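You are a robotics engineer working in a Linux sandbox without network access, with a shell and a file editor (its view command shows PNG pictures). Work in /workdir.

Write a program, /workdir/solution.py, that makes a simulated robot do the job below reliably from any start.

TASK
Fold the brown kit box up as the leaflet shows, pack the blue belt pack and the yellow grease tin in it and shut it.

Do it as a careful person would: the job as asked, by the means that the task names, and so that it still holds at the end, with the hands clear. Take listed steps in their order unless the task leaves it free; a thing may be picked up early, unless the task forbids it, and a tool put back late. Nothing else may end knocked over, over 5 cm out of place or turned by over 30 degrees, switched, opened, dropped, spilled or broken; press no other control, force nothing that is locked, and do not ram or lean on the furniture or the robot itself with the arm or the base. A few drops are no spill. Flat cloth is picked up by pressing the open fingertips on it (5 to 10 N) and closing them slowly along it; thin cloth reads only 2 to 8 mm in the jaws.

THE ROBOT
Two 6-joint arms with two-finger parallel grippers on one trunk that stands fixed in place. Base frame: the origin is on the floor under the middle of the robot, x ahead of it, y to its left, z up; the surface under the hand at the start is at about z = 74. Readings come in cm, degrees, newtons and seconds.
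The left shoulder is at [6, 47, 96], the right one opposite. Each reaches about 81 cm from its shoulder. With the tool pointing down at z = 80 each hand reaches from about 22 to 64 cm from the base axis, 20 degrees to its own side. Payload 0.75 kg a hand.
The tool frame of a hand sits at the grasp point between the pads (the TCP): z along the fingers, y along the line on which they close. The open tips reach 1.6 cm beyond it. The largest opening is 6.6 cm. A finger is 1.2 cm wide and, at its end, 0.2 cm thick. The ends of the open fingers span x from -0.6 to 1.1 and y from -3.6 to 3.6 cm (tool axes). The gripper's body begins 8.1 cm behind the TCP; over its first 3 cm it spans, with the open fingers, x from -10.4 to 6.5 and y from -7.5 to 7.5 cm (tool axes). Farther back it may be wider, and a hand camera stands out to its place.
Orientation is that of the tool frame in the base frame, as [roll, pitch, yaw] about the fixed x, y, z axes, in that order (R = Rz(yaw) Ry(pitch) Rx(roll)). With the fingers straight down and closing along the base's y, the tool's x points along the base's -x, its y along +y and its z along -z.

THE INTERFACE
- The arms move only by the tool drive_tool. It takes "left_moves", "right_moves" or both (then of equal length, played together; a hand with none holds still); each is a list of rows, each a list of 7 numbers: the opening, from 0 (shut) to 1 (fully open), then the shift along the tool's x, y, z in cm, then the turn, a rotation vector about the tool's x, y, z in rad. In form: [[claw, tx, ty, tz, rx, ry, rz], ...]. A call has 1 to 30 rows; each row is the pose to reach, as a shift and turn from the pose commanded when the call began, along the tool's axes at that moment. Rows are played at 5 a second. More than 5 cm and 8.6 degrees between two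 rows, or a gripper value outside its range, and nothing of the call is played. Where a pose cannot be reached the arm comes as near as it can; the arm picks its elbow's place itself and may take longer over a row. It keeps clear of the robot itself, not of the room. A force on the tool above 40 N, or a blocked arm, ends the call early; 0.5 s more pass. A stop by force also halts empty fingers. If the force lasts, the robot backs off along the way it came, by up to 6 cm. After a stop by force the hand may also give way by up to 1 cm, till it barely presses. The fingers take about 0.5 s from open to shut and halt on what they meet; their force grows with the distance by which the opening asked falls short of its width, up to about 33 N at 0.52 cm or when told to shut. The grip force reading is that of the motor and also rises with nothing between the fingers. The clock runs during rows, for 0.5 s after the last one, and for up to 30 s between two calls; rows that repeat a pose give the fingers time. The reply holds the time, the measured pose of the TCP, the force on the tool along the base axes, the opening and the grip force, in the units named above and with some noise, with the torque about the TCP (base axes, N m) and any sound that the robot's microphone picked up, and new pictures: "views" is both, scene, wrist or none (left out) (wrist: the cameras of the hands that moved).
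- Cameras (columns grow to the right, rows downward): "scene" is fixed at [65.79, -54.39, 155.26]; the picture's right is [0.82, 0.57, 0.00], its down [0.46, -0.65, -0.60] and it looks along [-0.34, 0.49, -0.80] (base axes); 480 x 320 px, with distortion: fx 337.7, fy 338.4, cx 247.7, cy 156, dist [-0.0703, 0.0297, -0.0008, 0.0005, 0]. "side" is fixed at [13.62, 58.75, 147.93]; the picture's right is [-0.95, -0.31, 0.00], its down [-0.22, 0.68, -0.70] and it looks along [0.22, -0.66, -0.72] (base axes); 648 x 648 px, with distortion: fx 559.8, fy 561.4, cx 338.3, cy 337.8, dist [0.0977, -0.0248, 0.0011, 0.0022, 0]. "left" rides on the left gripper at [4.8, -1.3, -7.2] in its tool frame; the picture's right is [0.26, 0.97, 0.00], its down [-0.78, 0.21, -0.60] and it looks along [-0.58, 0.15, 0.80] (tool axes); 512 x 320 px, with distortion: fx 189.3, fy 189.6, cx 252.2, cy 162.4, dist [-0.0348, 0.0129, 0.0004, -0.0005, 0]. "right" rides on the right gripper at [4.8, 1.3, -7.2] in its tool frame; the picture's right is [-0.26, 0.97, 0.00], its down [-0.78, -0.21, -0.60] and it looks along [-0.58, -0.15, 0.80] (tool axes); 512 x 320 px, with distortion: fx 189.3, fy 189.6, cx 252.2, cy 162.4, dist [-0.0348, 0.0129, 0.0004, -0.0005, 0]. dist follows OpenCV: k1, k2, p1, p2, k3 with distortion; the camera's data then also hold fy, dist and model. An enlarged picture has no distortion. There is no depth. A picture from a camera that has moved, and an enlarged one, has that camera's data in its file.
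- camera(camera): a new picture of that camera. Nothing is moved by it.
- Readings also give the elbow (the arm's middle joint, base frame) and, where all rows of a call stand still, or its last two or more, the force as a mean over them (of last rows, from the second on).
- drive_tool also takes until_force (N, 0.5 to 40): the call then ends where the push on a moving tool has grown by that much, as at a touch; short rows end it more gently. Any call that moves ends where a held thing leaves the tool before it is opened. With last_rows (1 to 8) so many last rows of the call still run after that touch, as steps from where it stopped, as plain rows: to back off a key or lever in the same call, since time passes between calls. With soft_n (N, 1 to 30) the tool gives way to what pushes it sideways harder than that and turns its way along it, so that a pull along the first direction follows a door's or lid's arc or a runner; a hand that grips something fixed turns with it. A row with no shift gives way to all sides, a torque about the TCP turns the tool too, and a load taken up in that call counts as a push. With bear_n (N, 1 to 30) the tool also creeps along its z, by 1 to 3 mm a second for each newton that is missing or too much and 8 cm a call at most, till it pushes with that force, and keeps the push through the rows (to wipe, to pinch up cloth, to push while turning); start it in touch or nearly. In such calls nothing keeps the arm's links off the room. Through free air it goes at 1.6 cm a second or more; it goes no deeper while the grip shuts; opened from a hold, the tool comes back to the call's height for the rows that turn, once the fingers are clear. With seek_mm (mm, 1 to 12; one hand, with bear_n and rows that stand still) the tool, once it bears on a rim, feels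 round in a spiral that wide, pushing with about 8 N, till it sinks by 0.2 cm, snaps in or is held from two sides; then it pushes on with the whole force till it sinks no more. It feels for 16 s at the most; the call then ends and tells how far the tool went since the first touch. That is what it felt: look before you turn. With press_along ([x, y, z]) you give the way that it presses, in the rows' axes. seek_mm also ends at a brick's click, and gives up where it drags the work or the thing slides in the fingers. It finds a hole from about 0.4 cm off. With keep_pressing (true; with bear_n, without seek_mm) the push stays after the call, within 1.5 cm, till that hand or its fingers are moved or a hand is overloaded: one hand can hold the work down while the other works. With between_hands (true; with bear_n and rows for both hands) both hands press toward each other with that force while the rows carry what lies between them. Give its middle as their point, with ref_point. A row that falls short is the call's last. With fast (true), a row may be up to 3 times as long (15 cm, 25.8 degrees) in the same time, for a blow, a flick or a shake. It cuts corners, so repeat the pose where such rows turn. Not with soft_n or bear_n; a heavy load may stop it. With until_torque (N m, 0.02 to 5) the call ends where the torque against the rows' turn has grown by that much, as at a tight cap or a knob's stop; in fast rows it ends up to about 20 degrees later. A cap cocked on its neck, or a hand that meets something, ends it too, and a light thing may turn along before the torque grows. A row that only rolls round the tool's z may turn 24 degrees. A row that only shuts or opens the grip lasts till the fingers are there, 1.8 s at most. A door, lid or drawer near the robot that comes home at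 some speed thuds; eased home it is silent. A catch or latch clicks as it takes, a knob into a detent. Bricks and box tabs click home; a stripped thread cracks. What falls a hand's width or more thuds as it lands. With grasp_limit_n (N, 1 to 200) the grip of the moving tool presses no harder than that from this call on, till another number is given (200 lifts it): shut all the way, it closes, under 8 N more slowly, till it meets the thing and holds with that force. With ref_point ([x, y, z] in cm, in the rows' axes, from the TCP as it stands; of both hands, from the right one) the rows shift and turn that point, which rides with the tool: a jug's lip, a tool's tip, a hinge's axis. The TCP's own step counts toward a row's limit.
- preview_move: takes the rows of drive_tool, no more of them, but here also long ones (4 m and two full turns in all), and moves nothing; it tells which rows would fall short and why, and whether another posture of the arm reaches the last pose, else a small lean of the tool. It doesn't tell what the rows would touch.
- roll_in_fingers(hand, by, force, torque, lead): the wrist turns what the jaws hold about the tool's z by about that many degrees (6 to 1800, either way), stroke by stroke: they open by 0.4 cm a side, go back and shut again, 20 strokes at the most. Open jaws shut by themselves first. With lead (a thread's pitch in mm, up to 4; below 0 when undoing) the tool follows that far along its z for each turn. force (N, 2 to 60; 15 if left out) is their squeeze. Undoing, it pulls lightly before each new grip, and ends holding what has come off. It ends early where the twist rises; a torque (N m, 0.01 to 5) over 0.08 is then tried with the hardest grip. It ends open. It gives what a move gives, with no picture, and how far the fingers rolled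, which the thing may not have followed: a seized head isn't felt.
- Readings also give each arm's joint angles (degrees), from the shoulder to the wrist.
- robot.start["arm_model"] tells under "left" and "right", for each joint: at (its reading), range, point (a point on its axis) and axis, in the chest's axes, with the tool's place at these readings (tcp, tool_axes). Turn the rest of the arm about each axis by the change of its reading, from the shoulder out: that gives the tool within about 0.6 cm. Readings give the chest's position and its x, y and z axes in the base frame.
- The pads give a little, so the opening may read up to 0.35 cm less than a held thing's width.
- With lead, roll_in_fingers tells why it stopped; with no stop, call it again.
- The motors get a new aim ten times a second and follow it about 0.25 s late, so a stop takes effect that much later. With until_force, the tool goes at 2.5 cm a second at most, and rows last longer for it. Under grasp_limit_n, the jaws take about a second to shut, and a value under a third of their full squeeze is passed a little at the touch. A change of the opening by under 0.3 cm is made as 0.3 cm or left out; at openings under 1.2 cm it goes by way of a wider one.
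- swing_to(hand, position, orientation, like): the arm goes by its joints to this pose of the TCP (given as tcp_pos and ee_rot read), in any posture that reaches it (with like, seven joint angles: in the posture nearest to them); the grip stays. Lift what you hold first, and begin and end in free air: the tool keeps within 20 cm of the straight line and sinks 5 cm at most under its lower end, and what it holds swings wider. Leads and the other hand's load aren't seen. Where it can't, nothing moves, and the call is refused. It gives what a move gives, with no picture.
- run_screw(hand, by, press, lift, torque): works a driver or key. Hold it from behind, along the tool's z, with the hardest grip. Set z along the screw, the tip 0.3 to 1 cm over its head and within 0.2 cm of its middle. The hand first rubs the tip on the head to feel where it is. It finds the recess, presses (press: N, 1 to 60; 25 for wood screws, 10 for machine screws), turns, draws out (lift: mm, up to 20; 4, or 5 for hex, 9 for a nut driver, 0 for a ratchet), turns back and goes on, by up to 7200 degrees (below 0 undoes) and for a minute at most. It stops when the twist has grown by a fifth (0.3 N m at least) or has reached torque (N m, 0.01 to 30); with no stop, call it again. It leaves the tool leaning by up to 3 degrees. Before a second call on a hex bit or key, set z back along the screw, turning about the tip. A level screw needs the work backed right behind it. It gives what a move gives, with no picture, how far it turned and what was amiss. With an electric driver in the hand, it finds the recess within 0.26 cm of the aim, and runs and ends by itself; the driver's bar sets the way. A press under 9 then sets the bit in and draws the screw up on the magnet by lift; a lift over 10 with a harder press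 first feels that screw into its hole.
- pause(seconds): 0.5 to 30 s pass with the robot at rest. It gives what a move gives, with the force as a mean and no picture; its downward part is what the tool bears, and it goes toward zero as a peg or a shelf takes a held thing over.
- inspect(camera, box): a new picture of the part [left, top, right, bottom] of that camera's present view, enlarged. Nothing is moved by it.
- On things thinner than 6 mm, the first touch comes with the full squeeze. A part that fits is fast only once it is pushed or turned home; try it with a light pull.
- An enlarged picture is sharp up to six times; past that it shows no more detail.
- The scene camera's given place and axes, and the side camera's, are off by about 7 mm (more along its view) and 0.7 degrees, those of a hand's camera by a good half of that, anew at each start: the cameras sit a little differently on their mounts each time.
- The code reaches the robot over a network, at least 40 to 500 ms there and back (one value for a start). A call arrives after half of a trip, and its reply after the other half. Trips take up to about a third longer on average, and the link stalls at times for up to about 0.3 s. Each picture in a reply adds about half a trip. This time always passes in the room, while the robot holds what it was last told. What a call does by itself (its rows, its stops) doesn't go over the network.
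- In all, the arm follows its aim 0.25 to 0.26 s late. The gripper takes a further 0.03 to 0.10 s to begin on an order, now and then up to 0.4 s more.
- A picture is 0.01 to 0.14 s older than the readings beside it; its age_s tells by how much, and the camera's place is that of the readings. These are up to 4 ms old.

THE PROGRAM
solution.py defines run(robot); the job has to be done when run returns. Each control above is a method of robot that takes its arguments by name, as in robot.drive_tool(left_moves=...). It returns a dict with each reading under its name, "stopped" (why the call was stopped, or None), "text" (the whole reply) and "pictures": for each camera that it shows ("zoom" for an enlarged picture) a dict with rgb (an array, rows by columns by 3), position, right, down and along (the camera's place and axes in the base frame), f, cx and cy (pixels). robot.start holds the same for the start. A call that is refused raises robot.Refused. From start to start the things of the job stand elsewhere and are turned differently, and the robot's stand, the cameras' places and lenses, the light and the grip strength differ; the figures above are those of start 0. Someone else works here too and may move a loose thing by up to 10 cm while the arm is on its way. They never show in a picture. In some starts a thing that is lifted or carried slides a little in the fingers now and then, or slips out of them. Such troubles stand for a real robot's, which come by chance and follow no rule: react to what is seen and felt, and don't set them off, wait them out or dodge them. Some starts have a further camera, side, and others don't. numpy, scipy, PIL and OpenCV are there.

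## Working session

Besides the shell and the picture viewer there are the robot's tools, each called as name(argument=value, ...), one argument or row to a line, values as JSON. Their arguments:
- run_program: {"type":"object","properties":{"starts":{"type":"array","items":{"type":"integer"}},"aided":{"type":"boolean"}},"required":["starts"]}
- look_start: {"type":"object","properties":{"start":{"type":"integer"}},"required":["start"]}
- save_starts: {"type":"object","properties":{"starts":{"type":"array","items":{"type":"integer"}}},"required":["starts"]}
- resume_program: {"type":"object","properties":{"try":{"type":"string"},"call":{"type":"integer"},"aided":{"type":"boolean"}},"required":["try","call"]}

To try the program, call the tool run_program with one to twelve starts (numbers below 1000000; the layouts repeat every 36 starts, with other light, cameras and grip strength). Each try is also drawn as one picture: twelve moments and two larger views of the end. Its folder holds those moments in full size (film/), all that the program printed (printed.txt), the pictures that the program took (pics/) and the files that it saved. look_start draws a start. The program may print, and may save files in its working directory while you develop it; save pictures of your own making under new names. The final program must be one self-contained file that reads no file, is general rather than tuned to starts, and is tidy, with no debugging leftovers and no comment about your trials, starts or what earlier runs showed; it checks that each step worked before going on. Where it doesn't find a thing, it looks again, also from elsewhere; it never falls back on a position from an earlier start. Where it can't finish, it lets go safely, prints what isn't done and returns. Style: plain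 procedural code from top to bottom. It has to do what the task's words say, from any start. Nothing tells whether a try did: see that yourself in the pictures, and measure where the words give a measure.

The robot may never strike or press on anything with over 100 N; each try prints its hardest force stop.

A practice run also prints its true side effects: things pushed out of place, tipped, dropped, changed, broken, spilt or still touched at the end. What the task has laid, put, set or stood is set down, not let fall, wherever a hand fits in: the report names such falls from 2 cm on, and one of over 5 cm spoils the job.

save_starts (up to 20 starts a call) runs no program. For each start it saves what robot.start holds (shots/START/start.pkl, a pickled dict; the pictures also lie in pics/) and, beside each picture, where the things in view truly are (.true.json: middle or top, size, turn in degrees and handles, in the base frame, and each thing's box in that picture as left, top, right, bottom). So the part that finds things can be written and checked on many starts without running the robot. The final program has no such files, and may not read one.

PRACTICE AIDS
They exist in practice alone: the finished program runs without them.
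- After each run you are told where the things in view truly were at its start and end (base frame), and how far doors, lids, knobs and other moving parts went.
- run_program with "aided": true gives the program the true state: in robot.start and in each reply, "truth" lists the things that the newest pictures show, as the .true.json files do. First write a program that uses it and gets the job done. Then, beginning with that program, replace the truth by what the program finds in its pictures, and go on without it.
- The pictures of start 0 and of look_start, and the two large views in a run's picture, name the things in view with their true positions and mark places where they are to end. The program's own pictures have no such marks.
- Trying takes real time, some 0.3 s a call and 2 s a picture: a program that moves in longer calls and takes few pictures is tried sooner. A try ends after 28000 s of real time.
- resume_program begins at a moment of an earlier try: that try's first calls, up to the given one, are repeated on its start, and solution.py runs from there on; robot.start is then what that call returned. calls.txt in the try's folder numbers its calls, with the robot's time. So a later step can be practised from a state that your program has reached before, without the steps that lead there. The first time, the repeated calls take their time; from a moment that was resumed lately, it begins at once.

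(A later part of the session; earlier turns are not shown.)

```bash
cd /workdir && cat src/d_room.py src/f_look.py
```

```text
# ---------------------------------------------------------------- keeping clear of things

# An arm is a row of balls: three for each finger, the camera, the gripper's body, and the forearm.
FINGER_BALLS = [(0.25, 0.3, 0.4, 0.75), (0.2, 0.7, -1.8, 1.4), (0.2, 1.2, -5, 2.2)]
HAND_BALLS = np.array([(x, s * y, z, r) for s in (1, -1) for x, y, z, r in FINGER_BALLS]
                      + [(4.8, 0, -8.2, 1.8)] + [(0, y, -9.6, 2.2) for y in (-5.5, -2.7, 0, 2.7, 5.5)]
                      + [(-8.6, 0, -11.5, 3), (-4.5, 0, -12.5, 2.5), (0, 0, -13, 3.6), (0, 0, -17, 3.2)])
RADII = np.r_[HAND_BALLS[:, 3], np.full(7, 3.3)]
PLATE = vec(17, 83.5)  # the front and the top of the plate that the arms stand on; they keep 1 cm off it


def hand_balls(hand, p, R, grip):
    local = HAND_BALLS[:, :3] + np.zeros(np.shape(grip) + (1, 1))
    local[..., :6, 1] += np.multiply.outer(grip, vec(1, 1, 1, -1, -1, -1) * OPENING / 2)
    local[..., 6, 1] = 1.3 * SIGN[hand]
    return p[..., None, :] + local @ np.swapaxes(R, -1, -2)


def balls(hand, q, grip):
    p, R, points, _ = links(hand, q)
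    forearm = np.linspace(points[..., 3, :], points[..., 2, :], 7, axis=-2)
    return np.concatenate([hand_balls(hand, p, R, grip), forearm], -2)


def arm_gap(ones, others):
    """How far each of some postures of one arm stays from all of some postures of the other."""
    gaps = cdist(ones.reshape(-1, 3), others.reshape(-1, 3)) - np.resize(RADII, others.size // 3)
    return (gaps.min(1).reshape(ones.shape[:-1]) - RADII).min(-1)


def leaflet_gap(points):
    """How far points are from the leaflet and the stand behind it."""
    if now.leaflet is None:
        return np.full(points.shape[:-1], np.inf)
    local = (points - now.leaflet.foot) @ now.leaflet.axes
    local[..., 0] = np.abs(local[..., 0])
    return length(np.maximum(local - (21.3, 29.8, 0), 0)) - now.leaflet.doubt


def thing_gap(thing, points):
    local = np.abs((points - vec(*thing.pose[:2], TABLE)) @ rot_z(thing.pose[2]))
    return length(np.maximum(local - thing.size * (0.5, 0.5, 1), 0))


def plate_gap(points):
    return length(np.maximum(points[..., ::2] - PLATE, 0)) - 1


def room_gap(centres, things=None):
    """How far an arm's balls stay from the table, the robot's plate, the leaflet and the loose things."""
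    gaps = [np.where(np.arange(len(RADII)) < 6, np.inf, centres[..., 2] - TABLE), leaflet_gap(centres), plate_gap(centres)]
    gaps += [thing_gap(thing, centres) + 0.3 for thing in (now.things if things is None else things)]
    return (np.min(gaps, 0) - RADII).min(-1)


def make_patches():
    """Points spread over each panel."""
    patches = {}
    for name, panel in PANELS.items():
        low, high = panel.outline.min(0), panel.outline.max(0)
        spots = grid(*(np.linspace(a + 0.01, b - 0.01, int((b - a) / 0.8) + 2) for a, b in zip(low, high)))
        patches[name] = np.array([(u, v, CARD / 2) for u, v in spots
                                  if cv2.pointPolygonTest(panel.outline.astype(np.float32), (u, v), True) > -0.3])
    return patches


PATCHES = make_patches()


def card_points(bends=None, skip=()):
    """Points all over the card, in the box frame, with some creases changed and what hangs on others left out."""
    return np.vstack([PATCHES[name] @ A.T + b for name, (A, b) in placements({**now.angles, **(bends or {})}).items()
                      if not set(chain(name)) & set(skip)])


def raised(points):
    return cKDTree(np.vstack([points[points[:, 2] > 0.7], (0, 0, -99)]))


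def card_gap(centres, card, touchable=None):
    """How far balls in the box frame stay from the raised card; the fingers may have less of it to avoid."""
    def gap(tree, part):
        return (tree.query(centres[..., part, :], distance_upper_bound=9)[0] - RADII[part]).min(-1)

    return np.minimum(gap(touchable or card, slice(6)) + 0.6, gap(card, slice(6, centres.shape[-2])))


def joint_cost(q):
    """How awkward postures are (near a limit, or with a straight elbow or wrist): 0 when easy."""
    margin = np.degrees(np.minimum(q - Q_LOW - np.radians([0, 0, 21, 0, 116, 0]), Q_HIGH - q).min(-1)) - 7
    cost = np.maximum(0, 1 - margin / 18) + 0.1 * np.maximum(0, np.abs(q[..., 3]) - 1) + 0.05 * np.abs(q[..., 5])
    return np.where(margin >= 0, cost, np.inf)


def tightness(gap, enough):
    return np.where(gap < 0, np.inf, 2 * np.maximum(0, 1 - gap / enough) ** 2)


def free_gap(hand, q, grip, card):
    """How close postures come to anything at all, the other arm included; a load is a ball round the fingertips."""
    other = now.arm[OTHER[hand]]
    centres = balls(hand, q, grip)
    tips = (centres[..., 0, :] + centres[..., 3, :]) / 2
    at_tips = np.min([card.query(in_box(tips))[0], leaflet_gap(tips), plate_gap(tips), tips[..., 2] - TABLE - 1], 0)
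    return np.min([arm_gap(centres, balls(OTHER[hand], other.q, other.grip)) - 1, room_gap(centres),
                   card_gap(in_box(centres), card), centres[..., :6, 2].min(-1) - TABLE - 1,
                   at_tips - now.arm[hand].load], 0)


def rest_joints(hand, x=30, y=36, z=100):
    return inverse(hand, vec(x, -y * SIGN[hand], z), DOWN)


def ways_out(hand, q, grip):
    """Short paths from a posture up into free air."""
    p, R = forward(hand, q)
    start = step(q, grip)
    yield [start]
    for height, direction in product((4, 8, 12, 17), (UP, -R[:, 2])):
        try:
            path = [start] + line(hand, [(p + direction * height, R, grip)], 2.0, start)
        except Trouble:
            continue
        qs = np.array([row.q for row in path])
        if np.minimum(qs - Q_LOW, Q_HIGH - qs).min() > 0.02 and np.abs(np.diff(qs, axis=0)).max() < 0.5:
            yield path


def route(hand, q, grip):
    """A path to a posture that keeps clear of everything, as far as its two ends allow."""
    def gap(path):
        return free_gap(hand, np.array([row.q for row in path]), np.array([row.grip for row in path]), card).min()

    arm, card = now.arm[hand], raised(card_points())
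    ends = []
    for end in ((arm.q, arm.grip), (q, grip)):
        paths = list(ways_out(hand, *end))
        allowed = min(1.0, gap(paths[0])) - 0.15
        ends.append([(path, len(path) + 40 * max(0, allowed - gap(path))) for path in paths])
    vias = [[]] + [[rest_joints(hand, *place)] for place in ((34, 22, 98), (30, 36, 100), (30, 40, 108))]
    options = [(a + b + 12 * i, up, via, down[::-1]) for (up, a), (down, b) in product(*ends)
               for i, via in enumerate(vias)]
    best = np.inf, None
    for cost, up, via, down in sorted(options, key=lambda option: option[0]):
        if cost >= best[0]:
            break
        qs = [up[-1].q, *via, down[0].q]
        across = [row for a, b in zip(qs, qs[1:]) for row in glide(hand, a, b, grip)]
        cost += 40 * max(0, 2 - gap(up[-1:] + across))
        if cost < best[0]:
            best = cost, up[1:] + across + down[1:]
    return best[1]


def travel(hand, q, grip, rest=0):
    """Move through free air to a posture and check that the arm got there."""
    play({hand: route(hand, q, grip)}, rest)
    if length(forward(hand, true_joints(hand))[0] - forward(hand, q)[0]) > 2:
        take_over(hand)
        raise Trouble("the %s arm was held up on its way" % hand)


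def let_go(hand):
    """Ease off, and lift the fingers from what they pressed on."""
    arm = now.arm[hand]
    if arm.hold:
        p, R = forward(hand, true_joints(hand))
        arm.hold = None
        play({hand: line(hand, [(p + UP * 0.1, R, arm.grip), (p + UP * 1.6, R, arm.grip)])}, rest=0)


def retire(hand):
    let_go(hand)
    if np.abs(now.arm[hand].q - rest_joints(hand)).max() > 0.1:
        travel(hand, rest_joints(hand), 1)



# ---------------------------------------------------------------- choosing where to look from

def attitudes(tilts, spins):
    """The tool's axes for fingers that lean from straight down by some angles, every way round."""
    return np.array([turn(np.radians(tilt) * rot_z(heading)[0]) @ DOWN @ rot_z(spin) for tilt in tilts
                     for heading in np.linspace(0, 2 * np.pi, 1 + tilt // 3, endpoint=False)
                     for spin in np.linspace(0, 2 * np.pi, spins, endpoint=False)])


VIEWING = attitudes((0, 14, 28), 10)


def vantages(hand, eyes):
    """For each of some places, the postures in free air that put a hand's camera there."""
    card = raised(card_points())
    for eye in eyes:
        q = inverse(hand, eye - VIEWING @ now.arm[hand].camera.at, VIEWING)
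        q = q[np.isfinite(joint_cost(q))]
        q = q[free_gap(hand, q, 1, card) > 3] if len(q) else q
        if len(q):
            yield eye, q


def shown(hand, eye, q, points):
    """Which points a hand's camera would show from each of some postures."""
    other = now.arm[OTHER[hand]]
    pixels = project(now.arm[hand].camera.cam, (points - eye) @ camera_pose(hand, q)[1])
    clear = cv2.erode(past_fingers(hand, OPENING), np.ones((15, 15)))
    return sample(clear, pixels, 0) * in_sight(eye, points, balls(OTHER[hand], other.q, other.grip))


def telling_spots(eye, name, angle):
    """The spots on the table that would look different from an eye if a crease had another angle."""
    differing = silhouette(eye, now.angles, 0.7) != silhouette(eye, {**now.angles, name: angle}, 0.7)
    return np.argwhere(differing.T[..., None]) * 0.7 - (REACH, REACH, 0)


def box_views(hand, name=None):
    """Postures for a look at the box, and how well each would tell its pose and the angle of one crease."""
    R, t = box_axes()
    qs, merits = [np.zeros((0, 6))], [np.zeros(0)]
    for eye, q in vantages(hand, grid(range(-12, 13, 6), range(-14, 29, 7), (25, 33)) @ R.T + t):
        _, _, points, out = outline(in_box(eye), now.angles)
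        seen = shown(hand, eye, q, points @ R.T + t)
        pulls = np.c_[out, (points[:, 0] * out[:, 1] - points[:, 1] * out[:, 0]) / 12]
        pulls *= (np.where(points[:, 2] < 1, 25, 12) / length(points - in_box(eye)))[:, None]
        merit = np.log(np.linalg.eigvalsh(np.einsum("vp,pi,pj->vij", seen, pulls, pulls))[:, 0] + 0.1)
        if name:
            angle = now.angles[name]
            areas = [shown(hand, eye, q, telling_spots(in_box(eye), name, other) @ R.T + t).sum(1) / 2
                     for other in ((angle - 15, 0) if angle > 15 else (angle + 20, angle + 60))]
            merit += 1.5 * np.log(0.5 + np.min(areas, 0).clip(0, 15))
        qs.append(q)
        merits.append(merit - 0.5 * joint_cost(q))
    return np.vstack(qs), np.concatenate(merits)


def thing_views(hand, thing):
    """Postures for a look at a loose thing, the better the more nearly from above."""
    centre = vec(*thing.pose[:2], TABLE + 1)
    ring = centre + grid((-1, 0, 1), (-1, 0, 1), (0,)) * (thing.size / 2 + 1) @ rot_z(thing.pose[2]).T
    qs, merits = [np.zeros((0, 6))], [np.zeros(0)]
    for eye, q in vantages(hand, centre + grid(range(-18, 13, 6), range(-18, 19, 6), (21, 28))):
        qs.append(q)
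        merits.append(shown(hand, eye, q, ring).sum(1) - length(eye - centre) / 5 - 0.5 * joint_cost(q))
    return np.vstack(qs), np.concatenate(merits)


def pictures_from(views, count):
    """Take pictures from the best of some postures of either hand, each time from somewhere else."""
    views = {hand: (q, merits - 0.25 * length(q - now.arm[hand].q)) for hand, (q, merits) in views.items() if len(q)}
    for _ in range(count if views else 0):
        hand = max(views, key=lambda h: views[h][1].max())
        q, merits = views[hand]
        card = raised(card_points())
        best = np.argsort(-merits)[:60]
        best = best[free_gap(hand, q[best], 1, card) > 2]
        if len(best):
            travel(hand, q[best[0]], 1, rest=3)
            yield shoot(hand)
        merits -= 3 * np.exp(-length(q - now.arm[hand].q) / 0.5) + (len(best) == 0)


# ---------------------------------------------------------------- keeping track of the work

def free_hands():
    return [hand for hand in HANDS if not now.arm[hand].hold]


def read_box(shot, name, margin):
    """Update the box's pose and creases from a picture, if it bears them out. A named crease may be far
    from what is expected, and has to be told by some margin."""
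    before, better_by = (now.box, now.angles), margin
    for far in (3, 12):
        now.box = search(shot, before[0], far)
        for _ in range(2 if name else 1):
            if name:
                shape, better_by = guess_shape(shot, name, before[1])
                now.angles = {**now.angles, **shape}
            loose = [crease for crease, angle in now.angles.items() if angle != 0 and crease not in now.locked]
            fit = fit_outline(shot, now.box, (1, 1, 0.15, 0.25, 0.25, 3), loose)
            now.box = pose_of(fit)
        if fit.share > 0.7 and fit.count > 35 and better_by >= margin:
            now.angles = fit.angles
            for thing in now.things:
                seen = spot_thing(shot, thing.name)
                if seen and length(seen.pose[:2] - thing.pose[:2]) > 2:
                    thing.pose = seen.pose
            return True
        now.box, now.angles = before
    return False


def look_at_box(name=None):
    """See where the box is and how it is folded, from more places if need be."""
    for count, margin in ((2, 5), (3, 4), (4, -np.inf)):
        views = {hand: box_views(hand, name) for hand in free_hands()}
        if any(read_box(shot, name, margin) for shot in pictures_from(views, count)):
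            return
        for hand in HANDS:
            retire(hand)
    raise Trouble("the box can't be made out")


def look_at_thing(thing):
    """See where a loose thing is: from close by, or else in a new look round."""
    def find(shots):
        for shot in shots:
            seen = spot_thing(shot, thing.name)
            if seen:
                thing.pose = seen.pose
                return True
        return False

    for _ in range(2):
        expected = thing.pose
        views = {hand: thing_views(hand, thing) for hand in free_hands()}
        if not (find(pictures_from(views, 3)) or find(look_round(0)) or find(look_round(1))):
            raise Trouble("the %s can't be found" % thing.name)
        if length(thing.pose[:2] - expected[:2]) < 3:
            return


# ---------------------------------------------------------------- the first look round

def look_round(attempt):
    """Pictures of the whole table from high over it."""
    for hand in HANDS:
        let_go(hand)
        travel(hand, rest_joints(hand, z=107), 1)
    for hand in HANDS[::-1]:
        s, aside = SIGN[hand], (0, 7, -7)[attempt]
        for x, y, tilt, heading, spin in ((26, 28, 0, 0, 0), (35, 27, 18, 0, -25), (30, 14, 32, 0, 0),
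                                          (34, 6, 15, 40, 10), (28, 10, 0, 0, 40)):
            R = turn(np.radians(tilt) * rot_z(np.radians(s * heading - 90))[:, 0]) @ DOWN @ rot_z(np.radians(s * spin))
            travel(hand, inverse(hand, vec(x + abs(aside) / 2, -s * (y + aside), 109), R), 1, rest=3)
            yield shoot(hand)
        travel(hand, rest_joints(hand, z=107), 1)


def fit_blank(shots, pose, far):
    fits = [fit_outline(shot, search(shot, pose, far) if far else pose, (2, 2, 1.5, 3, 3, 3)) for shot in shots]
    return [fit for fit in fits if fit.share > 0.75 and fit.count > 45]


def find_blank(shots):
    """Find the flat blank anywhere in reach, and which of its ends is the lid."""
    middle, turns = vec(38, 5, 0), np.radians(np.arange(0, 360, 5))
    scores = sum(maximum_filter(score, (3, 5, 5), mode=("wrap", "nearest", "nearest")) + 0.2 * score
                 for score in (matches(shot, middle, turns, 26) for shot in shots))
    first = best_match(scores, middle, turns)
    second = best_match(scores * (np.cos(middle[2] + turns - first[2]) < -0.9)[:, None, None], middle, turns)
    now.box, fits = max(((pose, fit_blank(shots, pose, 6)) for pose in (first, second)),
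                        key=lambda found: sum(fit.count for fit in found[1]))
    return fits


def calibrate(fits):
    """Find the joints' offsets, the cameras' true places and the blank's pose that agree with all pictures."""
    seen = []
    for fit in fits:
        eye, axes = viewpoint(fit.shot)
        lever = np.eye(6)
        lever[:3, 3:] = np.radians(np.cross((eye - fit.origin) @ fit.axes, np.eye(3)).T)
        spread = np.linalg.inv(fit.information) + lever @ np.diag(np.repeat((0.05, 0.15), 3) ** 2) @ lever.T
        seen.append((fit.shot, (fit.origin - eye) @ axes, axes.T @ fit.axes, np.linalg.inv(np.linalg.cholesky(spread))))
    doubt = np.tile(np.r_[np.radians(np.full(6, 2)), 0.25, 0.25, 0.7, np.radians(np.full(3, 0.4))], 2)

    def misses(x):
        R, t = box_axes(now.box + x[24:])
        errors = dict(zip(HANDS, (x[:24] * doubt).reshape(2, 12)))
        rows = [x[:24]]
        for shot, origin, blank, weight in seen:
            eye, axes = camera_pose(shot.hand, shot.q + errors[shot.hand][:6], errors[shot.hand][6:])
            rows.append(weight @ np.r_[(eye + axes @ origin - t) @ R, np.degrees(rotvec_of(R.T @ axes @ blank))])
        return np.concatenate(rows)

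    x = least_squares(misses, least_squares(misses, np.zeros(27)).x, loss="soft_l1", f_scale=2).x
    now.box = now.box + x[24:]
    for hand, error in zip(HANDS, (x[:24] * doubt).reshape(2, 12)):
        arm = now.arm[hand]
        arm.q = arm.q + error[:6] - arm.offset
        arm.offset, arm.camera.error = error[:6], error[6:]


def close_pictures(hand, taken):
    """Pictures of the blank from postures that differ as much as can be."""
    q, merits = box_views(hand)
    q = q[merits > merits.max() - 1.3] if len(q) else q
    chosen = [shot.q for shot in taken if shot.hand == hand] + [now.arm[hand].q]
    for _ in range(6 if len(q) else 0):
        chosen.append(q[cdist(q * (2, 2, 2, 1, 1.5, 0.7), np.array(chosen) * (2, 2, 2, 1, 1.5, 0.7)).min(1).argmax()])
    left, shots = chosen[-6:], []
    while left:
        travel(hand, left.pop(np.argmin(length(np.array(left) - now.arm[hand].q))), 1, rest=3)
        shots.append(shoot(hand))
    retire(hand)
    return shots


def survey():
    """Find the blank, the leaflet, the table's edge and the two things, and calibrate the arms on the blank."""
    for attempt in range(3):
        shots = list(look_round(attempt))
        fits = find_blank(shots)
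        if {fit.shot.hand for fit in fits} != set(HANDS):
            continue
        calibrate(fits)
        now.leaflet = find_leaflet(shots, 2.5)
        for hand in HANDS:
            shots += close_pictures(hand, shots)
        calibrate(fit_blank(shots, now.box, 3))
        fits = fit_blank(shots, now.box, 0)
        if len(fits) < 12 or max(length(fit.origin - box_axes()[1]) for fit in fits) > 1.5:
            continue
        calibrate(fits)
        now.leaflet = None
        sightings = [[seen for seen in (spot_thing(shot, name) for shot in shots) if seen] for name in SIZES]
        if all(sightings):
            now.things = [min(seen, key=lambda thing: thing.slant) for seen in sightings]
            now.leaflet = find_leaflet(shots, 0.6)
            now.table = find_table(shots)
            return
    raise Trouble("the blank and the things to pack can't be made out")
```

```bash
cd /workdir && cat src/i_fold.py
```

```text
# ---------------------------------------------------------------- raising walls, wings and the flap

PRISE_FORCE, PRESS_FORCE = 12, 30
SKEWS = (0, 12, -12, 24, -24, 36, -36, 46, -46)
# For each kind of panel: how far it is bent, with what force at the most, and the angle at which it then rests.
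FOLDS = {"side": (170, 22, 90), "wing": (172, 15, 92), "flap": (136, 9, 75), "top": (120, 0, 0)}


def along_edge(out, skew, side, lean):
    """Axes for a hand whose fingers close across an edge, with the finger on one side outermost:
    tilted along the edge by skew, and outward by lean."""
    skew, lean = np.radians([skew, lean])
    down = -np.sin(lean) * out - np.cos(lean) * UP
    return frame(np.cos(skew) * down + np.sin(skew) * vec(-out[1], out[0], 0),
                 side * (np.cos(lean) * out - np.sin(lean) * UP))


def spoke(out, angle):
    return out * np.cos(np.radians(angle)) + UP * np.sin(np.radians(angle))


def hinge(name):
    """The foot of a crease's middle, the way out from it, and how far out the edge lies that it is lifted by."""
    panel = PANELS["inner" if name == "top" else name]
    return panel.pivot * (1, 1, 0), panel.out, ((panel.outline - panel.pivot[:2]) @ panel.out[:2]).max()


def prise_stops(name, shift, R, side):
    """The outer finger comes down on the table and slides against a flat panel's edge."""
    root, out, width = hinge(name)
    root = root + shift * PANELS[name].axis + UP * tip_drop(R)
    return [stop(root + out * (width + 0.8) + 0.3 * UP, R, 1, side, bends={}),
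            stop(root + out * (width + 0.8), R, 1, side, -2.5 * UP),
            stop(root + out * width, R, 1, side, -6 * out - 2 * UP),
            stop(root + width * spoke(out, 20), R, 1, side, -PRISE_FORCE * out, {name: 20}),
            stop(root + width * spoke(out, 60), R, 1, side, bends={name: 60})]


def crease_stops(name, shift, R, side):
    """The outer finger gets under a lifted panel and turns it well past upright, since card springs back."""
    def at(radius, angle, rise, push=(0, 0, 0), bends=None):
        return stop(root + radius * spoke(out, angle) + UP * rise, R, 1, side, push, bends)

    (root, out, width), most = hinge(name), FOLDS[kind(name)][0]
    root = root + shift * PANELS[name].axis + UP * tip_drop(R)
    stops = [at(width + 0.9, 0, 0.35, bends={name: 20})]
    stops += [at(width, a, -1.4, -3 * out, {name: a} if a == 90 else None) for a in range(20, 91, 14)]
    stops += [at(width - 1.4, a, 0.4 * np.sin(np.radians(a - 90)), a / 30 * spoke(out, a + 90), {name: a} if a == most else None)
              for a in np.linspace(90, most, 6)[1:]]
    return stops + [at(width, most - 25, 0.6), at(width, min(115, most - 25), 2.2, bends={name: 90})]


def panel_job(name, state):
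    out = PANELS[name].out
    shifts = -out[0] * vec(1, 3) if name in WINGS else (0, -3, 3)
    ways = [(abs(skew) / 90 + abs(shift) / 15 + (lean > 7) * 0.15 + (second != 10) * 0.2,
             prise_stops(name, shift, along_edge(out, skew, side, lean), side)
             + crease_stops(name, shift, along_edge(out, skew, side, second), side))
            for shift, skew, side, (lean, second) in product(shifts, SKEWS, (1, -1), ((7, 10), (7, 0), (14, 10), (14, 22)))]
    places = LID_PLACES if "lid" in chain(name) else FLOOR_PLACES
    return make_job(name, ways, holds_on(places), state)


def prise_once(hand, name, stops, top):
    """Press a fingertip against a panel's edge and lift it by friction; tell how high it got."""
    (_, out, width), R, side, holder = hinge(name), stops[0].R, stops[0].side, OTHER[hand]

    def at(angle, facing, lift):
        press = PRISE_FORCE * np.interp(facing, (45, 75), (1, 0.3))
        return stop(root + width * spoke(out, angle), R, 1, side,
                    lift * spoke(out, facing + 90) - press * spoke(out, 0.9 * facing))

    play({hand: line(hand, [in_world(s) for s in stops[:2]], 0.5)}, rest=0)
    play({hand: line(hand, [in_world(stops[2])], 0.5), holder: bearing(holder, 3 * out)})
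    start, held = tip_at(hand, side) - width * out, tip_at(holder)
    root, angle = start, 0
    arc = [at(0, 0, -1)] + [at(a, a, a / 4) for a in (4, 8, 12)]
    for _ in range(9):
        counter = 0.75 * PRISE_FORCE * out * np.cos(np.radians(angle))
        play({hand: line(hand, [in_world(s) for s in arc], 0.6), holder: bearing(holder, counter)}, rest=0)
        here, root = tip_at(hand, side), start + out * np.clip((tip_at(holder) - held) @ out, -2, 0)
        along, high = (here - root) @ out, here[2] - root[2]
        if np.hypot(along, high) < width - 1:
            break
        angle = np.degrees(np.arctan2(high, along))
        if angle > top - 4:
            break
        arc = [at(min(angle + ahead, top), angle + 0.7 * ahead, 3.5) for ahead in (5, 10, 15)]
    clear = stops[0].tip + 0.2 * out + UP * (high + 0.3)
    back = [in_world(stop(p, R, 1, side)) for p in (here + 0.3 * (clear - here), clear)]
    play({hand: line(hand, back), holder: bearing(holder)}, rest=0)
    return angle


def prise(plan, top):
    """Bring the hand to a panel's edge, and lift that if it lies flat; tell whether there is room under it."""
    lifted = sum(now.angles[name] for name in chain("inner" if plan.job.name == "top" else plan.job.name)) > 14
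    approach(plan.hand, plan.stops[5 * lifted], 1.2)
    return lifted or any(prise_once(plan.hand, plan.job.name, plan.stops, top) > 0.65 * top for _ in range(3))


def push_home(hand, s, most, near=0.3):
    """Push harder the way that a stop pushes, up to some force, till the finger has got near that stop."""
    arm, along = now.arm[hand], unit(s.push)
    while (s.tip - tip_at(hand, s.side)) @ along > near and length(arm.push) < most:
        play({hand: [step(arm.q, arm.grip, arm.push + 3 * way(*along))]}, rest=1)


def raise_panel(plan):
    """Lift a panel, crease it, and see how it stands."""
    hand, name = plan.hand, plan.job.name
    _, force, resting = FOLDS[kind(name)]
    if prise(plan, 56):
        follow(hand, plan.stops[5:-2], 0.7)
        push_home(hand, plan.stops[-3], force)
        follow(hand, plan.stops[-2:], rest=0)
        now.angles.update({name: resting, **ears_of(name, -38)})
    look_at_box(name)


# ---------------------------------------------------------------- turning the ears in

def ear_stops(name, first, side):
    """Take an ear between the pads and turn it round its crease. As card springs back, the hand then comes down
    astride the ear and the side wall, and squeezes the one against the other."""
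    def radial(angle):
        return vec(-s * np.sin(np.radians(angle)), end * np.cos(np.radians(angle)), 0)

    def pinch(angle, width, rise=0, push=0, bends=None):
        heading = np.clip(angle, 10, 105)
        across = radial(heading + 90)
        tip = root + 3.9 * radial(angle) + 0.6 * radial(heading) + UP * rise
        return stop(tip, frame(-UP, -side * across), width / OPENING, 0, push * across, bends)

    def astride(angle, rise=0, push=0, bends=None):
        tip = root + 3.8 * radial(angle) - 0.9 * radial(angle + 90) + (0.3 * s, 0, rise)
        width = np.interp(angle, (100, 120, 135), (11, 9.7, 9.4)) - s * tip[0]
        return stop(tip, square, width / OPENING, -side, push * radial(angle + 90), bends)

    _, s, end = name
    root, square = vec(9.15 * s, 7.32 * end, 2.9), frame(-UP, vec(side * s, 0, 0))
    stops = [pinch(first, 5.5, 3.5, bends={}), pinch(first, 5.5, bends={name: first}), pinch(max(first, 10), 0)]
    stops += [pinch(max(a, first), 0, 0, 1.5, {name: a} if a in (50, 115) else None) for a in (25, 50, 75, 100, 115)]
    stops += [pinch(90, 0), pinch(68, 0), pinch(68, 2), pinch(68, 2, 3.5, bends={name: 68}),
              astride(40, 3.5), astride(40)]
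    stops += [astride(a, 0, (a - 60) / 20) for a in (70, 90, 105, 120, 135, 150)]
    squeeze = stop(root + (-0.7 * s, -3.5 * end, 0), square, 0, bends={name: 160, ("side", s): 90})
    return stops + [squeeze, astride(135), astride(110), astride(80), astride(80, 3.5, bends={name: 90})]


def ear_job(name, state):
    return make_job(name, [(0, ear_stops(name, state[name], side)) for side in (1, -1)], holds_on(FLOOR_PLACES), state)


def turn_ear(plan):
    """Turn an ear in; unless the pads feel it both at first and at last, see where it is."""
    hand, name, stops = plan.hand, plan.job.name, plan.stops
    approach(hand, stops[0], 0.1)
    follow(hand, stops[:3], rest=3)
    felt = jaws(hand) > 0.08
    if felt:
        follow(hand, stops[3:20], rest=0)
        follow(hand, stops[20:21], rest=6, squeeze=8)
        felt = 0.6 < jaws(hand) < 2.8
        follow(hand, stops[21:], rest=0)
    else:
        follow(hand, stops[1::-1], rest=0)
    now.angles[name] = 90 if felt else 50
    look_at_box(None if felt else name)


# ---------------------------------------------------------------- the front wall and its roll

def lift_stops(R):
    """Pinch the upright inner wall, and carry it round the front wall's crease and part of the way back."""
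    def at(angle, width, push=0, rise=0, bend=None):
        tip = vec(0, -7.66, 3.9 + rise + tip_drop(R)) + 5.3 * spoke(-BACK, angle)
        return stop(tip, R, width / OPENING, 0, push * spoke(-BACK, angle + 90), bend and rolled(angle, bend))

    return ([at(0, 0, bend=90)] + [at(a, 0, 3) for a in (15, 30, 45, 60, 75)]
            + [at(90, 0, 4, bend=5), at(72, 0), at(55, 0), at(55, 2), at(55, 2, rise=3.5, bend=40)])


def lift_job(name, state):
    ways = [(abs(skew) / 90 + (lean > 7) * 0.15,
             prise_stops(name, 0, along_edge(-BACK, skew, side, lean), side)
             + crease_stops(name, 0, along_edge(-BACK, skew, side, 5), side)[:-2]
             + lift_stops(along_edge(-BACK, skew, side, 0)))
            for skew, side, lean in product(SKEWS, (1, -1), (7, 14))]
    return make_job(name, ways, holds_on(FLOOR_PLACES), {**state, "front": 0})


def lift_front(plan):
    """Raise the front wall by its inner wall, so that it stays up enough for fingers to get under it."""
    hand, lifting = plan.hand, plan.stops[-11:]
    if prise(plan, 72):
        follow(hand, plan.stops[5:-11] + lifting[:1], 0.7, rest=3)
        now.angles.update(rolled(0, 60))
        if jaws(hand) > 0.08:
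            follow(hand, lifting[1:], 0.7, rest=0)
            now.angles.update(rolled(40, 42))
        else:
            follow(hand, [stop(lifting[0].tip + UP * rise, lifting[0].R, 0.3) for rise in (0, 4)], rest=0)
    look_at_box("front")


def roll_stops(state, x, skew, side):
    """The inner finger bends the inner wall over, the outer one pushes the front wall upright, and only then is
    the inner wall rolled down behind the ears. In the end the double wall is loosely between the pads."""
    def at(y, z, width, lean=0, push=(0, 0), bends=None):
        R = along_edge(-BACK, skew, side, lean)
        return stop((x, y, z + tip_drop(R)), R, width / OPENING, -side, (0, *push), bends)

    def on_wall(front, bend, width=6, off=0, bends=None):
        normal = spoke(-BACK, front + bend + 90)
        tip = vec(0, -7.66, 0) + 5.9 * spoke(-BACK, front) + 3 * spoke(-BACK, front + bend) - (0.15 + off) * normal
        return at(*tip[1:], width, 30, (0, 0) if off else 1.5 * normal[1:], bends)

    front, bend = (state["front"], state["top"] + state["inner"]) if state["front"] > 10 else (40, 40)
    stops = [on_wall(front, bend, off=1.8, bends=rolled(front, bend))]
    stops += [on_wall(*angles) for angles in np.linspace((front, bend), (62, 102), 4)[:3]] + [on_wall(62, 102, 4.2)]
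    stops += [at(-6, 6.5, 4.2, 30, (1.5, -1.5)), at(-4.45, 6.5, 4.2, 30, (5, -1.5), rolled(90, 80))]
    stops += [at(-4.5, 6.3, 4.2, 28, (1, -1.5)), at(-4.35, 5.2, 4, 18, (0.5, -2)), at(-4.5, 4.2, 3.7, 8, (0, -2.5)),
              at(-4.9, 3.1, 3.3, 2, (-1, -2)), at(-5.4, 2.2, 2.9, 0, (-1.5, -1.5)), at(-5.3, 0.8, 3, push=(0, -2))]
    return stops + [at(-6.3, 0.7, 1.6, push=(-1, -2)), at(-6.95, 0.7, 0.75, push=(0, -1), bends=rolled(90, 180)),
                    at(-6.3, 0.8, 2.2), at(-6.3, 7, 2.2, bends=rolled(90, 180))]


def roll_job(name, state):
    """While one hand holds the rolled wall, the other presses on its top. Its fingertips lie across the wall,
    level or lower inside, so that they bear on the inner wall."""
    ways = [(abs(skew) / 60 + abs(x) / 20, roll_stops(state, x, skew, side))
            for x, skew, side in product((0, 4, -4), SKEWS[:5], (1, -1))]
    job = make_job(name, ways, holds_on(FLOOR_PLACES), state)
    presses = [(abs(skew) / 150 + (lean / 60) ** 2, [stop((x, -6.95, 5.7 + tip_drop(R)), R, 0, 0, -PRESS_FORCE * UP, {})])
               for x, skew, side, lean in product((-7, -4, 0, 4, 7), SKEWS, (1, -1), (-4, -14, -26, -38))
               for R in [along_edge(-BACK, skew, side, lean) @ rot_z(np.pi / 2)]]
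    shut = {**state, **rolled(90, 180)}
    job.helps.append((bundle(presses, [(raised(card_points(shut)), raised(card_points(shut, ["front", *SIDES])))]), [2, 3]))
    return job


def press_tabs(hand, stops, press):
    """Press on the rolled wall's top with the other hand, here and there across it and ever harder, while the jaws
    hold it loosely, till the tabs click home. The press stays on till the first hand has left."""
    def bear(force, rest):
        follow(presser, [stop(tip, press.R, 0, 0, -force * UP)], 0.5, rest=rest)

    presser = OTHER[hand]
    let_go(presser)
    approach(presser, press)
    aside = tip_at(hand, stops[0].side)[1] - press.tip[1]
    for shift in (0.2, 0.55, -0.15, 0.9, -0.5):
        tip = press.tip + (aside + shift) * BACK
        follow(presser, [stop(tip + 1.2 * UP, press.R, 0)], 0.5, rest=0)
        bear(6, 1)
        for force, width in ((20, 1.0), (27, 1.0), (31, 0.6), (31, 1.05), (35, 0.6), (35, 1.05)):
            if now.clicks < 2 and tip_at(presser)[2] > tip[2] - 0.7:
                play({hand: [step(now.arm[hand].q, width / OPENING)]}, rest=2)
                bear(min(force, length(now.arm[presser].push) + 35 - length(now.reading[presser + "_force"])), 2)
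        if now.clicks >= 2:
            follow(hand, stops[1:], rest=0)
        follow(presser, [stop(tip + UP * rise, press.R, 0) for rise in (0.3, 2)], rest=0)
        if now.clicks >= 2:
            return


def lock_front(plan):
    """Push the front wall up till it is felt to meet the sides, and roll the inner wall in.
    It is locked when both tabs click home."""
    hand, side = plan.hand, plan.stops[0].side
    now.clicks = 0
    approach(hand, plan.stops[0], 0.1)
    follow(hand, plan.stops[:7], 0.7, rest=2)
    aside = np.clip(tip_at(hand, -side)[1] + 7.8, -0.7, 0.7) * BACK
    stops = [stop(s.tip + aside, s.R, s.grip, side, s.push) for s in plan.stops[7:]]
    follow(hand, stops[:2], 0.7)
    for s in stops[2:6]:
        follow(hand, [s], 0.7)
        if tip_at(hand, side)[2] > s.tip[2] + 2:
            break
        push_home(hand, s, 10, 0.8)
    else:
        follow(hand, stops[6:8], 0.7, rest=3)
        now.angles.update(rolled(90, 180))
        press_tabs(hand, stops[7:], plan.helps[1][0])
    if now.clicks >= 2:
        now.locked = [name for name in PANELS if kind(name) in ("front", "top", "inner", "side")]
        now.locked += [("ear", s, -1) for s in (1, -1)]
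        now.angles.update(dict.fromkeys(now.locked, 90))
    else:  # the inner wall springs back, and would hook a finger that went straight up
        x, _, z = tip_at(hand, side)
        way_out = ((-4.5, z), (-2.5, max(z, 2)), (-2, 6), (-4, 12))
        follow(hand, [stop((x, y, z), stops[5].R, 1 if y > -4.2 else 0.6, side) for y, z in way_out], rest=0)
        now.angles.update(rolled(50, 90))
    look_at_box(None if now.locked else "front")
```

```bash
cd /workdir && cat src/j_pack.py src/k_lid.py
```

```text
# ---------------------------------------------------------------- carrying the loose things

GRIP_SKEWS = (0, 14, -14, 28, -28, 42, -42)
RELEASE = 5.9  # how far the jaws open to let a thing go


def pose_in_box(pose):
    return vec(*in_box(vec(*pose[:2], TABLE))[:2], pose[2] - now.box[2])


def grasps(thing, poses, floor, width):
    """Ways down to a thing that lies in one of some poses of the box frame, with the pose and the skew of each."""
    def stops(x, y, heading, skew):
        R = along_edge(rot_z(heading)[:, 1], skew, 1, 0)
        tip = vec(x, y, floor + tip_drop(R)) + 0.9 * R[:, 2] * (1, 1, 0)
        return [stop(tip + UP * height, R, width / OPENING, bends={}) for height in (8.5 - floor, 0.3)]

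    headings = np.radians(np.arange(0, 360, 180 if thing.size[0] > OPENING else 20))
    options = list(product(poses, headings, GRIP_SKEWS))
    ways = bundle([(abs(skew) / 80, stops(x, y, yaw + heading, skew)) for (x, y, yaw), heading, skew in options],
                  [(raised(card_points()),)] * 2)
    ways.poses, _, ways.skews = zip(*options)
    return ways


def carry_job(thing, targets, floor):
    """Ways to set a thing down in one of some poses. To stay level it has to be taken with the same skew."""
    picks, puts = grasps(thing, [pose_in_box(thing.pose)], 0, OPENING), grasps(thing, targets, floor, RELEASE)
    job = SimpleNamespace(name=thing.name, thing=thing, work=puts, helps=[], card=card_points()[::3], picks={})
    for hand in HANDS:
        index, costs, _ = rate(hand, picks, now.box, [other for other in now.things if other is not thing])
        cheapest = {picks.skews[i]: (cost, picks.stops[i]) for i, cost in zip(index[::-1], costs[::-1])}
        extra, job.picks[hand] = zip(*(cheapest.get(skew, (np.inf, None)) for skew in puts.skews))
        puts.costs[hand] += 0.5 * vec(*extra)
    return job


def carry(plan):
    """Take a thing and set it down; tell whether it stayed in the fingers till then."""
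    def holding():
        return abs(jaws(hand) - (thing.size[1] - 0.2)) < 0.6

    def gripping(s, push=0):
        return stop(s.tip, s.R, 0, 0, -push * UP)

    hand, thing, put = plan.hand, plan.job.thing, plan.stops
    pick = plan.job.picks[hand][plan.index]
    let_go(hand)
    retire(OTHER[hand])
    approach(hand, pick[0], 0)
    follow(hand, pick, rest=2)
    if tip_at(hand)[2] - pick[1].tip[2] < 0.9:
        follow(hand, [gripping(pick[1])], rest=4)
    held = holding()
    if held:
        things, now.things = now.things, [other for other in now.things if other is not thing]
        now.arm[hand].load = thing.size[0] / 2 + 1
        try:
            follow(hand, [gripping(pick[0])], 1.2, carrying=True)
            play({hand: route(hand, inverse(hand, *in_world(gripping(put[0]))[:2]), 0)}, carrying=True)
            follow(hand, [gripping(put[1], 2)], rest=2, carrying=True)
            held = holding()
        except Trouble:
            held = False
        now.things, now.arm[hand].load = things, 0
    p, R = forward(hand, now.arm[hand].q)
    height = put[0].tip[2] - tip_at(hand)[2]
    play({hand: line(hand, [(p, R, RELEASE / OPENING)])}, rest=3)
    play({hand: line(hand, [(p + UP * max(height, 0), R, RELEASE / OPENING)])}, rest=0)
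    if held:
        x, y, yaw = plan.job.work.poses[plan.index]
        thing.pose = vec(*world(x, y, 0)[:2], yaw + now.box[2])
    return held


def free_places(thing, keep_clear):
    """Poses in the box frame, out of the way, where a thing can lie on the table away from some points."""
    spots = grid(range(24, 58, 2), range(-44, 1, 2), (TABLE,))
    free = cKDTree(keep_clear[:, :2]).query(spots[:, :2])[0] > thing.size[0] / 2 + 3
    free &= (table_gap(spots) > 8) & (leaflet_gap(spots) > 9)
    for other in now.things:
        free &= thing_gap(other, spots) > (9 if other is not thing else 1)
    spots = sorted(spots[free], key=lambda spot: -length(spot[:2] - (32, 0)))
    return [pose_in_box(vec(x, y, yaw)) for x, y, _ in spots[:24:3] for yaw in np.radians((0, 45, 90, 135))]


def set_aside(thing, keep_clear):
    """Put a thing on a free place of the table; tell whether that worked."""
    for _ in range(3):
        look_at_thing(thing)
        places = free_places(thing, keep_clear)
        plan = places and choose(carry_job(thing, places, 0), now.box, now.things)
        if not (plan and plan.hand):
            return False
        if carry(plan):
            return True
    return False


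def free_halves():
    return [s for s in (1, -1) if s not in now.packed]


def pack_job(name, state):
    thing = next(thing for thing in now.things if thing.name == name)
    return carry_job(thing, [vec(3.6 * s, 0.4, np.pi / 2) for s in free_halves()], CARD)


def check_packed(thing):
    """Look at a thing; it is packed if it lies in a free half of the box, clear of where wings and flap go."""
    look_at_thing(thing)
    x, y, yaw = pose_in_box(thing.pose)
    half = np.abs(rot_z(yaw)) @ thing.size / 2 if thing.size[0] > OPENING else thing.size / 2
    if abs(abs(x) - 4.2) + half[0] < 4.4 and abs(y - 0.7) + half[1] < 7 and np.sign(x) in free_halves():
        now.packed.append(np.sign(x))
        now.things = [other for other in now.things if other is not thing]


def pack(plan):
    carry(plan)
    look_at_box()
    check_packed(plan.job.thing)

# ---------------------------------------------------------------- shutting the lid

SWING = ((14, 0), (22, 2), (30, 5), (42, 7), (54, 8), (66, 9), (78, 10), (90, 11),
         (90, 25), (90, 40), (90, 54))  # the back wall's and the lid's creases on the way over
TUCK = ((54, 68, 3.2), (54, 85, 3.2), (54, 102, 3.2), (55, 116, 3.2), (64, 116, 3.1), (72, 115, 2.8),
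        (78, 109, 2.3))  # the lid's and the flap's creases on the way in, and how far from its fold the flap is pushed


def hoist_stops(skew, side, follows):
    """Pinch the flap and lift the flat lid by it till the back wall's crease gives; then let it down again.
    The less the hand's lean follows the lid, the more the flap is bent back."""
    def at(angle, width, rise=0, pull=0, checked=False):
        lean = 15 - follows * angle
        tip = vec(0, 7.65, CARD / 2) + 19.6 * spoke(BACK, angle) + (1.9 + rise) * spoke(BACK, 90 - lean)
        return stop(tip, along_edge(BACK, skew, side, lean), width / OPENING, 0, pull * spoke(BACK, angle),
                    {"back": angle, "flap": 90 - lean - angle} if checked else None)

    return ([at(0, 5.5, 3.8), at(0, 5.5, checked=True), at(0, 0)]
            + [at(a, 0, 0, 2, a == 75) for a in np.linspace(12, 75, 7)]
            + [at(a, 0) for a in (62, 49, 36, 23)] + [at(20, 3), at(20, 3, 4.5)])


def under_lid(R, back, lid, force=1.0, checked=False):
    """Shut fingers behind the lid, some way down from the flap's fold. While the lid is flatter than
    the fingers lean, it is their side that carries the fold."""
    A, t = placements({**now.angles, "back": back, "lid": lid})["lid"]
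    depth = np.interp(back + lid, (100, 144), (4.2, 5.8))
    if back + lid < 63:
        tip = A @ vec(0, 27.36, 0) + t + 0.3 * BACK + depth * turn(vec(np.radians(21), 0, 0)) @ R[:, 2]
    else:
        tip = A @ vec(0, 27.36 - depth, -0.25) + t
    return stop(tip, R, 0, 0, force * spoke(BACK, back + lid + 90), {"back": back, "lid": lid} if checked else None)


def lid_stops(skew, side, follows):
    """Once the lid stays up a little, the fingers get under it, swing it over and press it down."""
    R = along_edge(BACK, skew, side, 48)
    return (hoist_stops(skew, side, follows) + [stop((0, 31, 2), R, 0, bends={"back": 20})]
            + [under_lid(R, back, lid, np.interp(lid, (0, 11, 40), (0, 1, 2.5)), lid in (8, 25)) for back, lid in SWING]
            + [under_lid(R, 90, lid, 4, lid == 78) for lid, _, _ in TUCK[3:]]
            + [under_lid(R, 90, lid, 3) for lid in (84, 90)])


def guide_stops(skew, side, lean):
    """The other hand holds the box by its front wall, with the fingertips across it so that they stay out of its
    seams. Then it goes round the flap's edge, and pushes on the flap's face so that it passes behind that wall."""
    def on_flap(lid, flap, depth, off=0):
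        A, t = placements({**now.angles, "back": 90, "lid": lid, "flap": flap})["flap"]
        tip = A @ vec(0, 27.25 + depth, 0) + t - (tip_drop(A.T @ R) + off) * A[:, 2]
        return stop(tip, R, 0, 0, A[:, 2] * max(flap - 70, 0) / 14, {} if (lid, flap, depth) == TUCK[3] else None)

    R = along_edge(-BACK, skew, side, lean) @ rot_z(np.pi / 2)
    return ([stop((0, -6.9, 5.6 + tip_drop(R)), R, 0, 0, (0, 4, -15), {})]
            + [stop((0, y, z), R, 0) for y, z in ((-7, 6.5), (-7.5, 7.3), (-11, 8))]
            + [stop((0, -11.8, 14), R, 0, bends={}), on_flap(*TUCK[0], 3)] + [on_flap(*row) for row in TUCK])


def lid_job(name, state):
    ways = [(abs(skew) / 40 + 2 - 3 * follows, lid_stops(skew, side, follows))
            for skew, side, follows in product(SKEWS[:5], (1, -1), (0.66, 0.5, 0.35))]
    holds = [(abs(skew) / 60 + (lean < 45) * 0.1, guide_stops(skew, side, lean))
             for skew, side, lean in product(SKEWS[:7], (1, -1), (38, 46))]
    job = make_job(name, ways, holds, state)
    job.helps[0][0].costs = dict.fromkeys(HANDS, vec(*(cost for cost, _ in holds)))  # these fingers are meant to touch
    return job


def hoist_lid(hand, stops):
    """Lift the flat lid by its flap, if the pads feel that, and see how the lid stands afterwards."""
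    approach(hand, stops[0], 0.1)
    follow(hand, stops[:3], rest=3)
    if jaws(hand) > 0.08:
        follow(hand, stops[3:], 1.0, rest=0)
        now.angles["back"] = 20
    else:
        follow(hand, stops[1::-1], rest=0)
    look_at_box("back")


def tuck_flap(hand, lowering, steering):
    """Push the flap in and lower the lid, both hands in step; tell whether both kept to their paths."""
    guide, kept = OTHER[hand], True
    now.arm[guide].hold = None
    follow(guide, steering[1:9], 0.7, rest=0)
    for low, steer in zip(lowering, steering[9:]):
        play({hand: line(hand, [in_world(low)], 0.5), guide: line(guide, [in_world(steer)], 0.5)})
        push_home(hand, low, 7, 0.4)
        kept = tip_at(hand)[2] < low.tip[2] + 0.8 and tip_at(guide)[1] > steer.tip[1] - 1
        if not kept:
            break
    follow(guide, [stop(steer.tip + (0, -4.5, 3.5), steer.R, 0)], 0.5)
    return kept


def shut_lid(plan):
    """Swing the lid over, steer its flap in and press it down, and see whether it stays shut."""
    hand, guide = plan.hand, OTHER[plan.hand]
    if now.angles["back"] < 13:
        for name in WINGS:
            look_at_box(name)
        if still_open(WINGS):
            return
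        hoist_lid(hand, plan.stops[:16])
    if now.angles["back"] < 13 or not now.arm[guide].hold:
        return
    passed = sum(back + lid < now.angles["back"] + now.angles["lid"] - 22 for back, lid in SWING[:-1])
    swing, flap = plan.stops[17 + passed:28], now.angles["flap"]
    entry = stop(swing[0].tip + 7 * BACK, swing[0].R, 0)
    approach(hand, entry, 0.5)
    follow(hand, [entry] + swing, 1.0)
    push_home(hand, swing[-1], 5, 0.4)
    down = tuck_flap(hand, plan.stops[28:32], plan.helps[0])
    if down:
        follow(hand, plan.stops[32:], 0.4, rest=2)
        push_home(hand, plan.stops[-1], 8, 0.2)
        down = tip_at(hand)[2] < plan.stops[-1].tip[2] + 0.7
        follow(hand, [stop(plan.stops[-1].tip + 3 * UP, entry.R, 0)], 0.3)
        now.angles.update(back=90, lid=90, flap=90)
    else:
        follow(hand, plan.stops[27:22:-1] + [stop(plan.stops[23].tip + 12 * BACK, entry.R, 0)])
        now.angles.update(back=54, lid=40)
    retire(guide)
    retire(hand)
    look_at_box("lid")
    now.shut = down and now.angles["lid"] > 84 and now.angles["back"] > 82
    now.angles["flap"] = 90 if now.shut else flap
```

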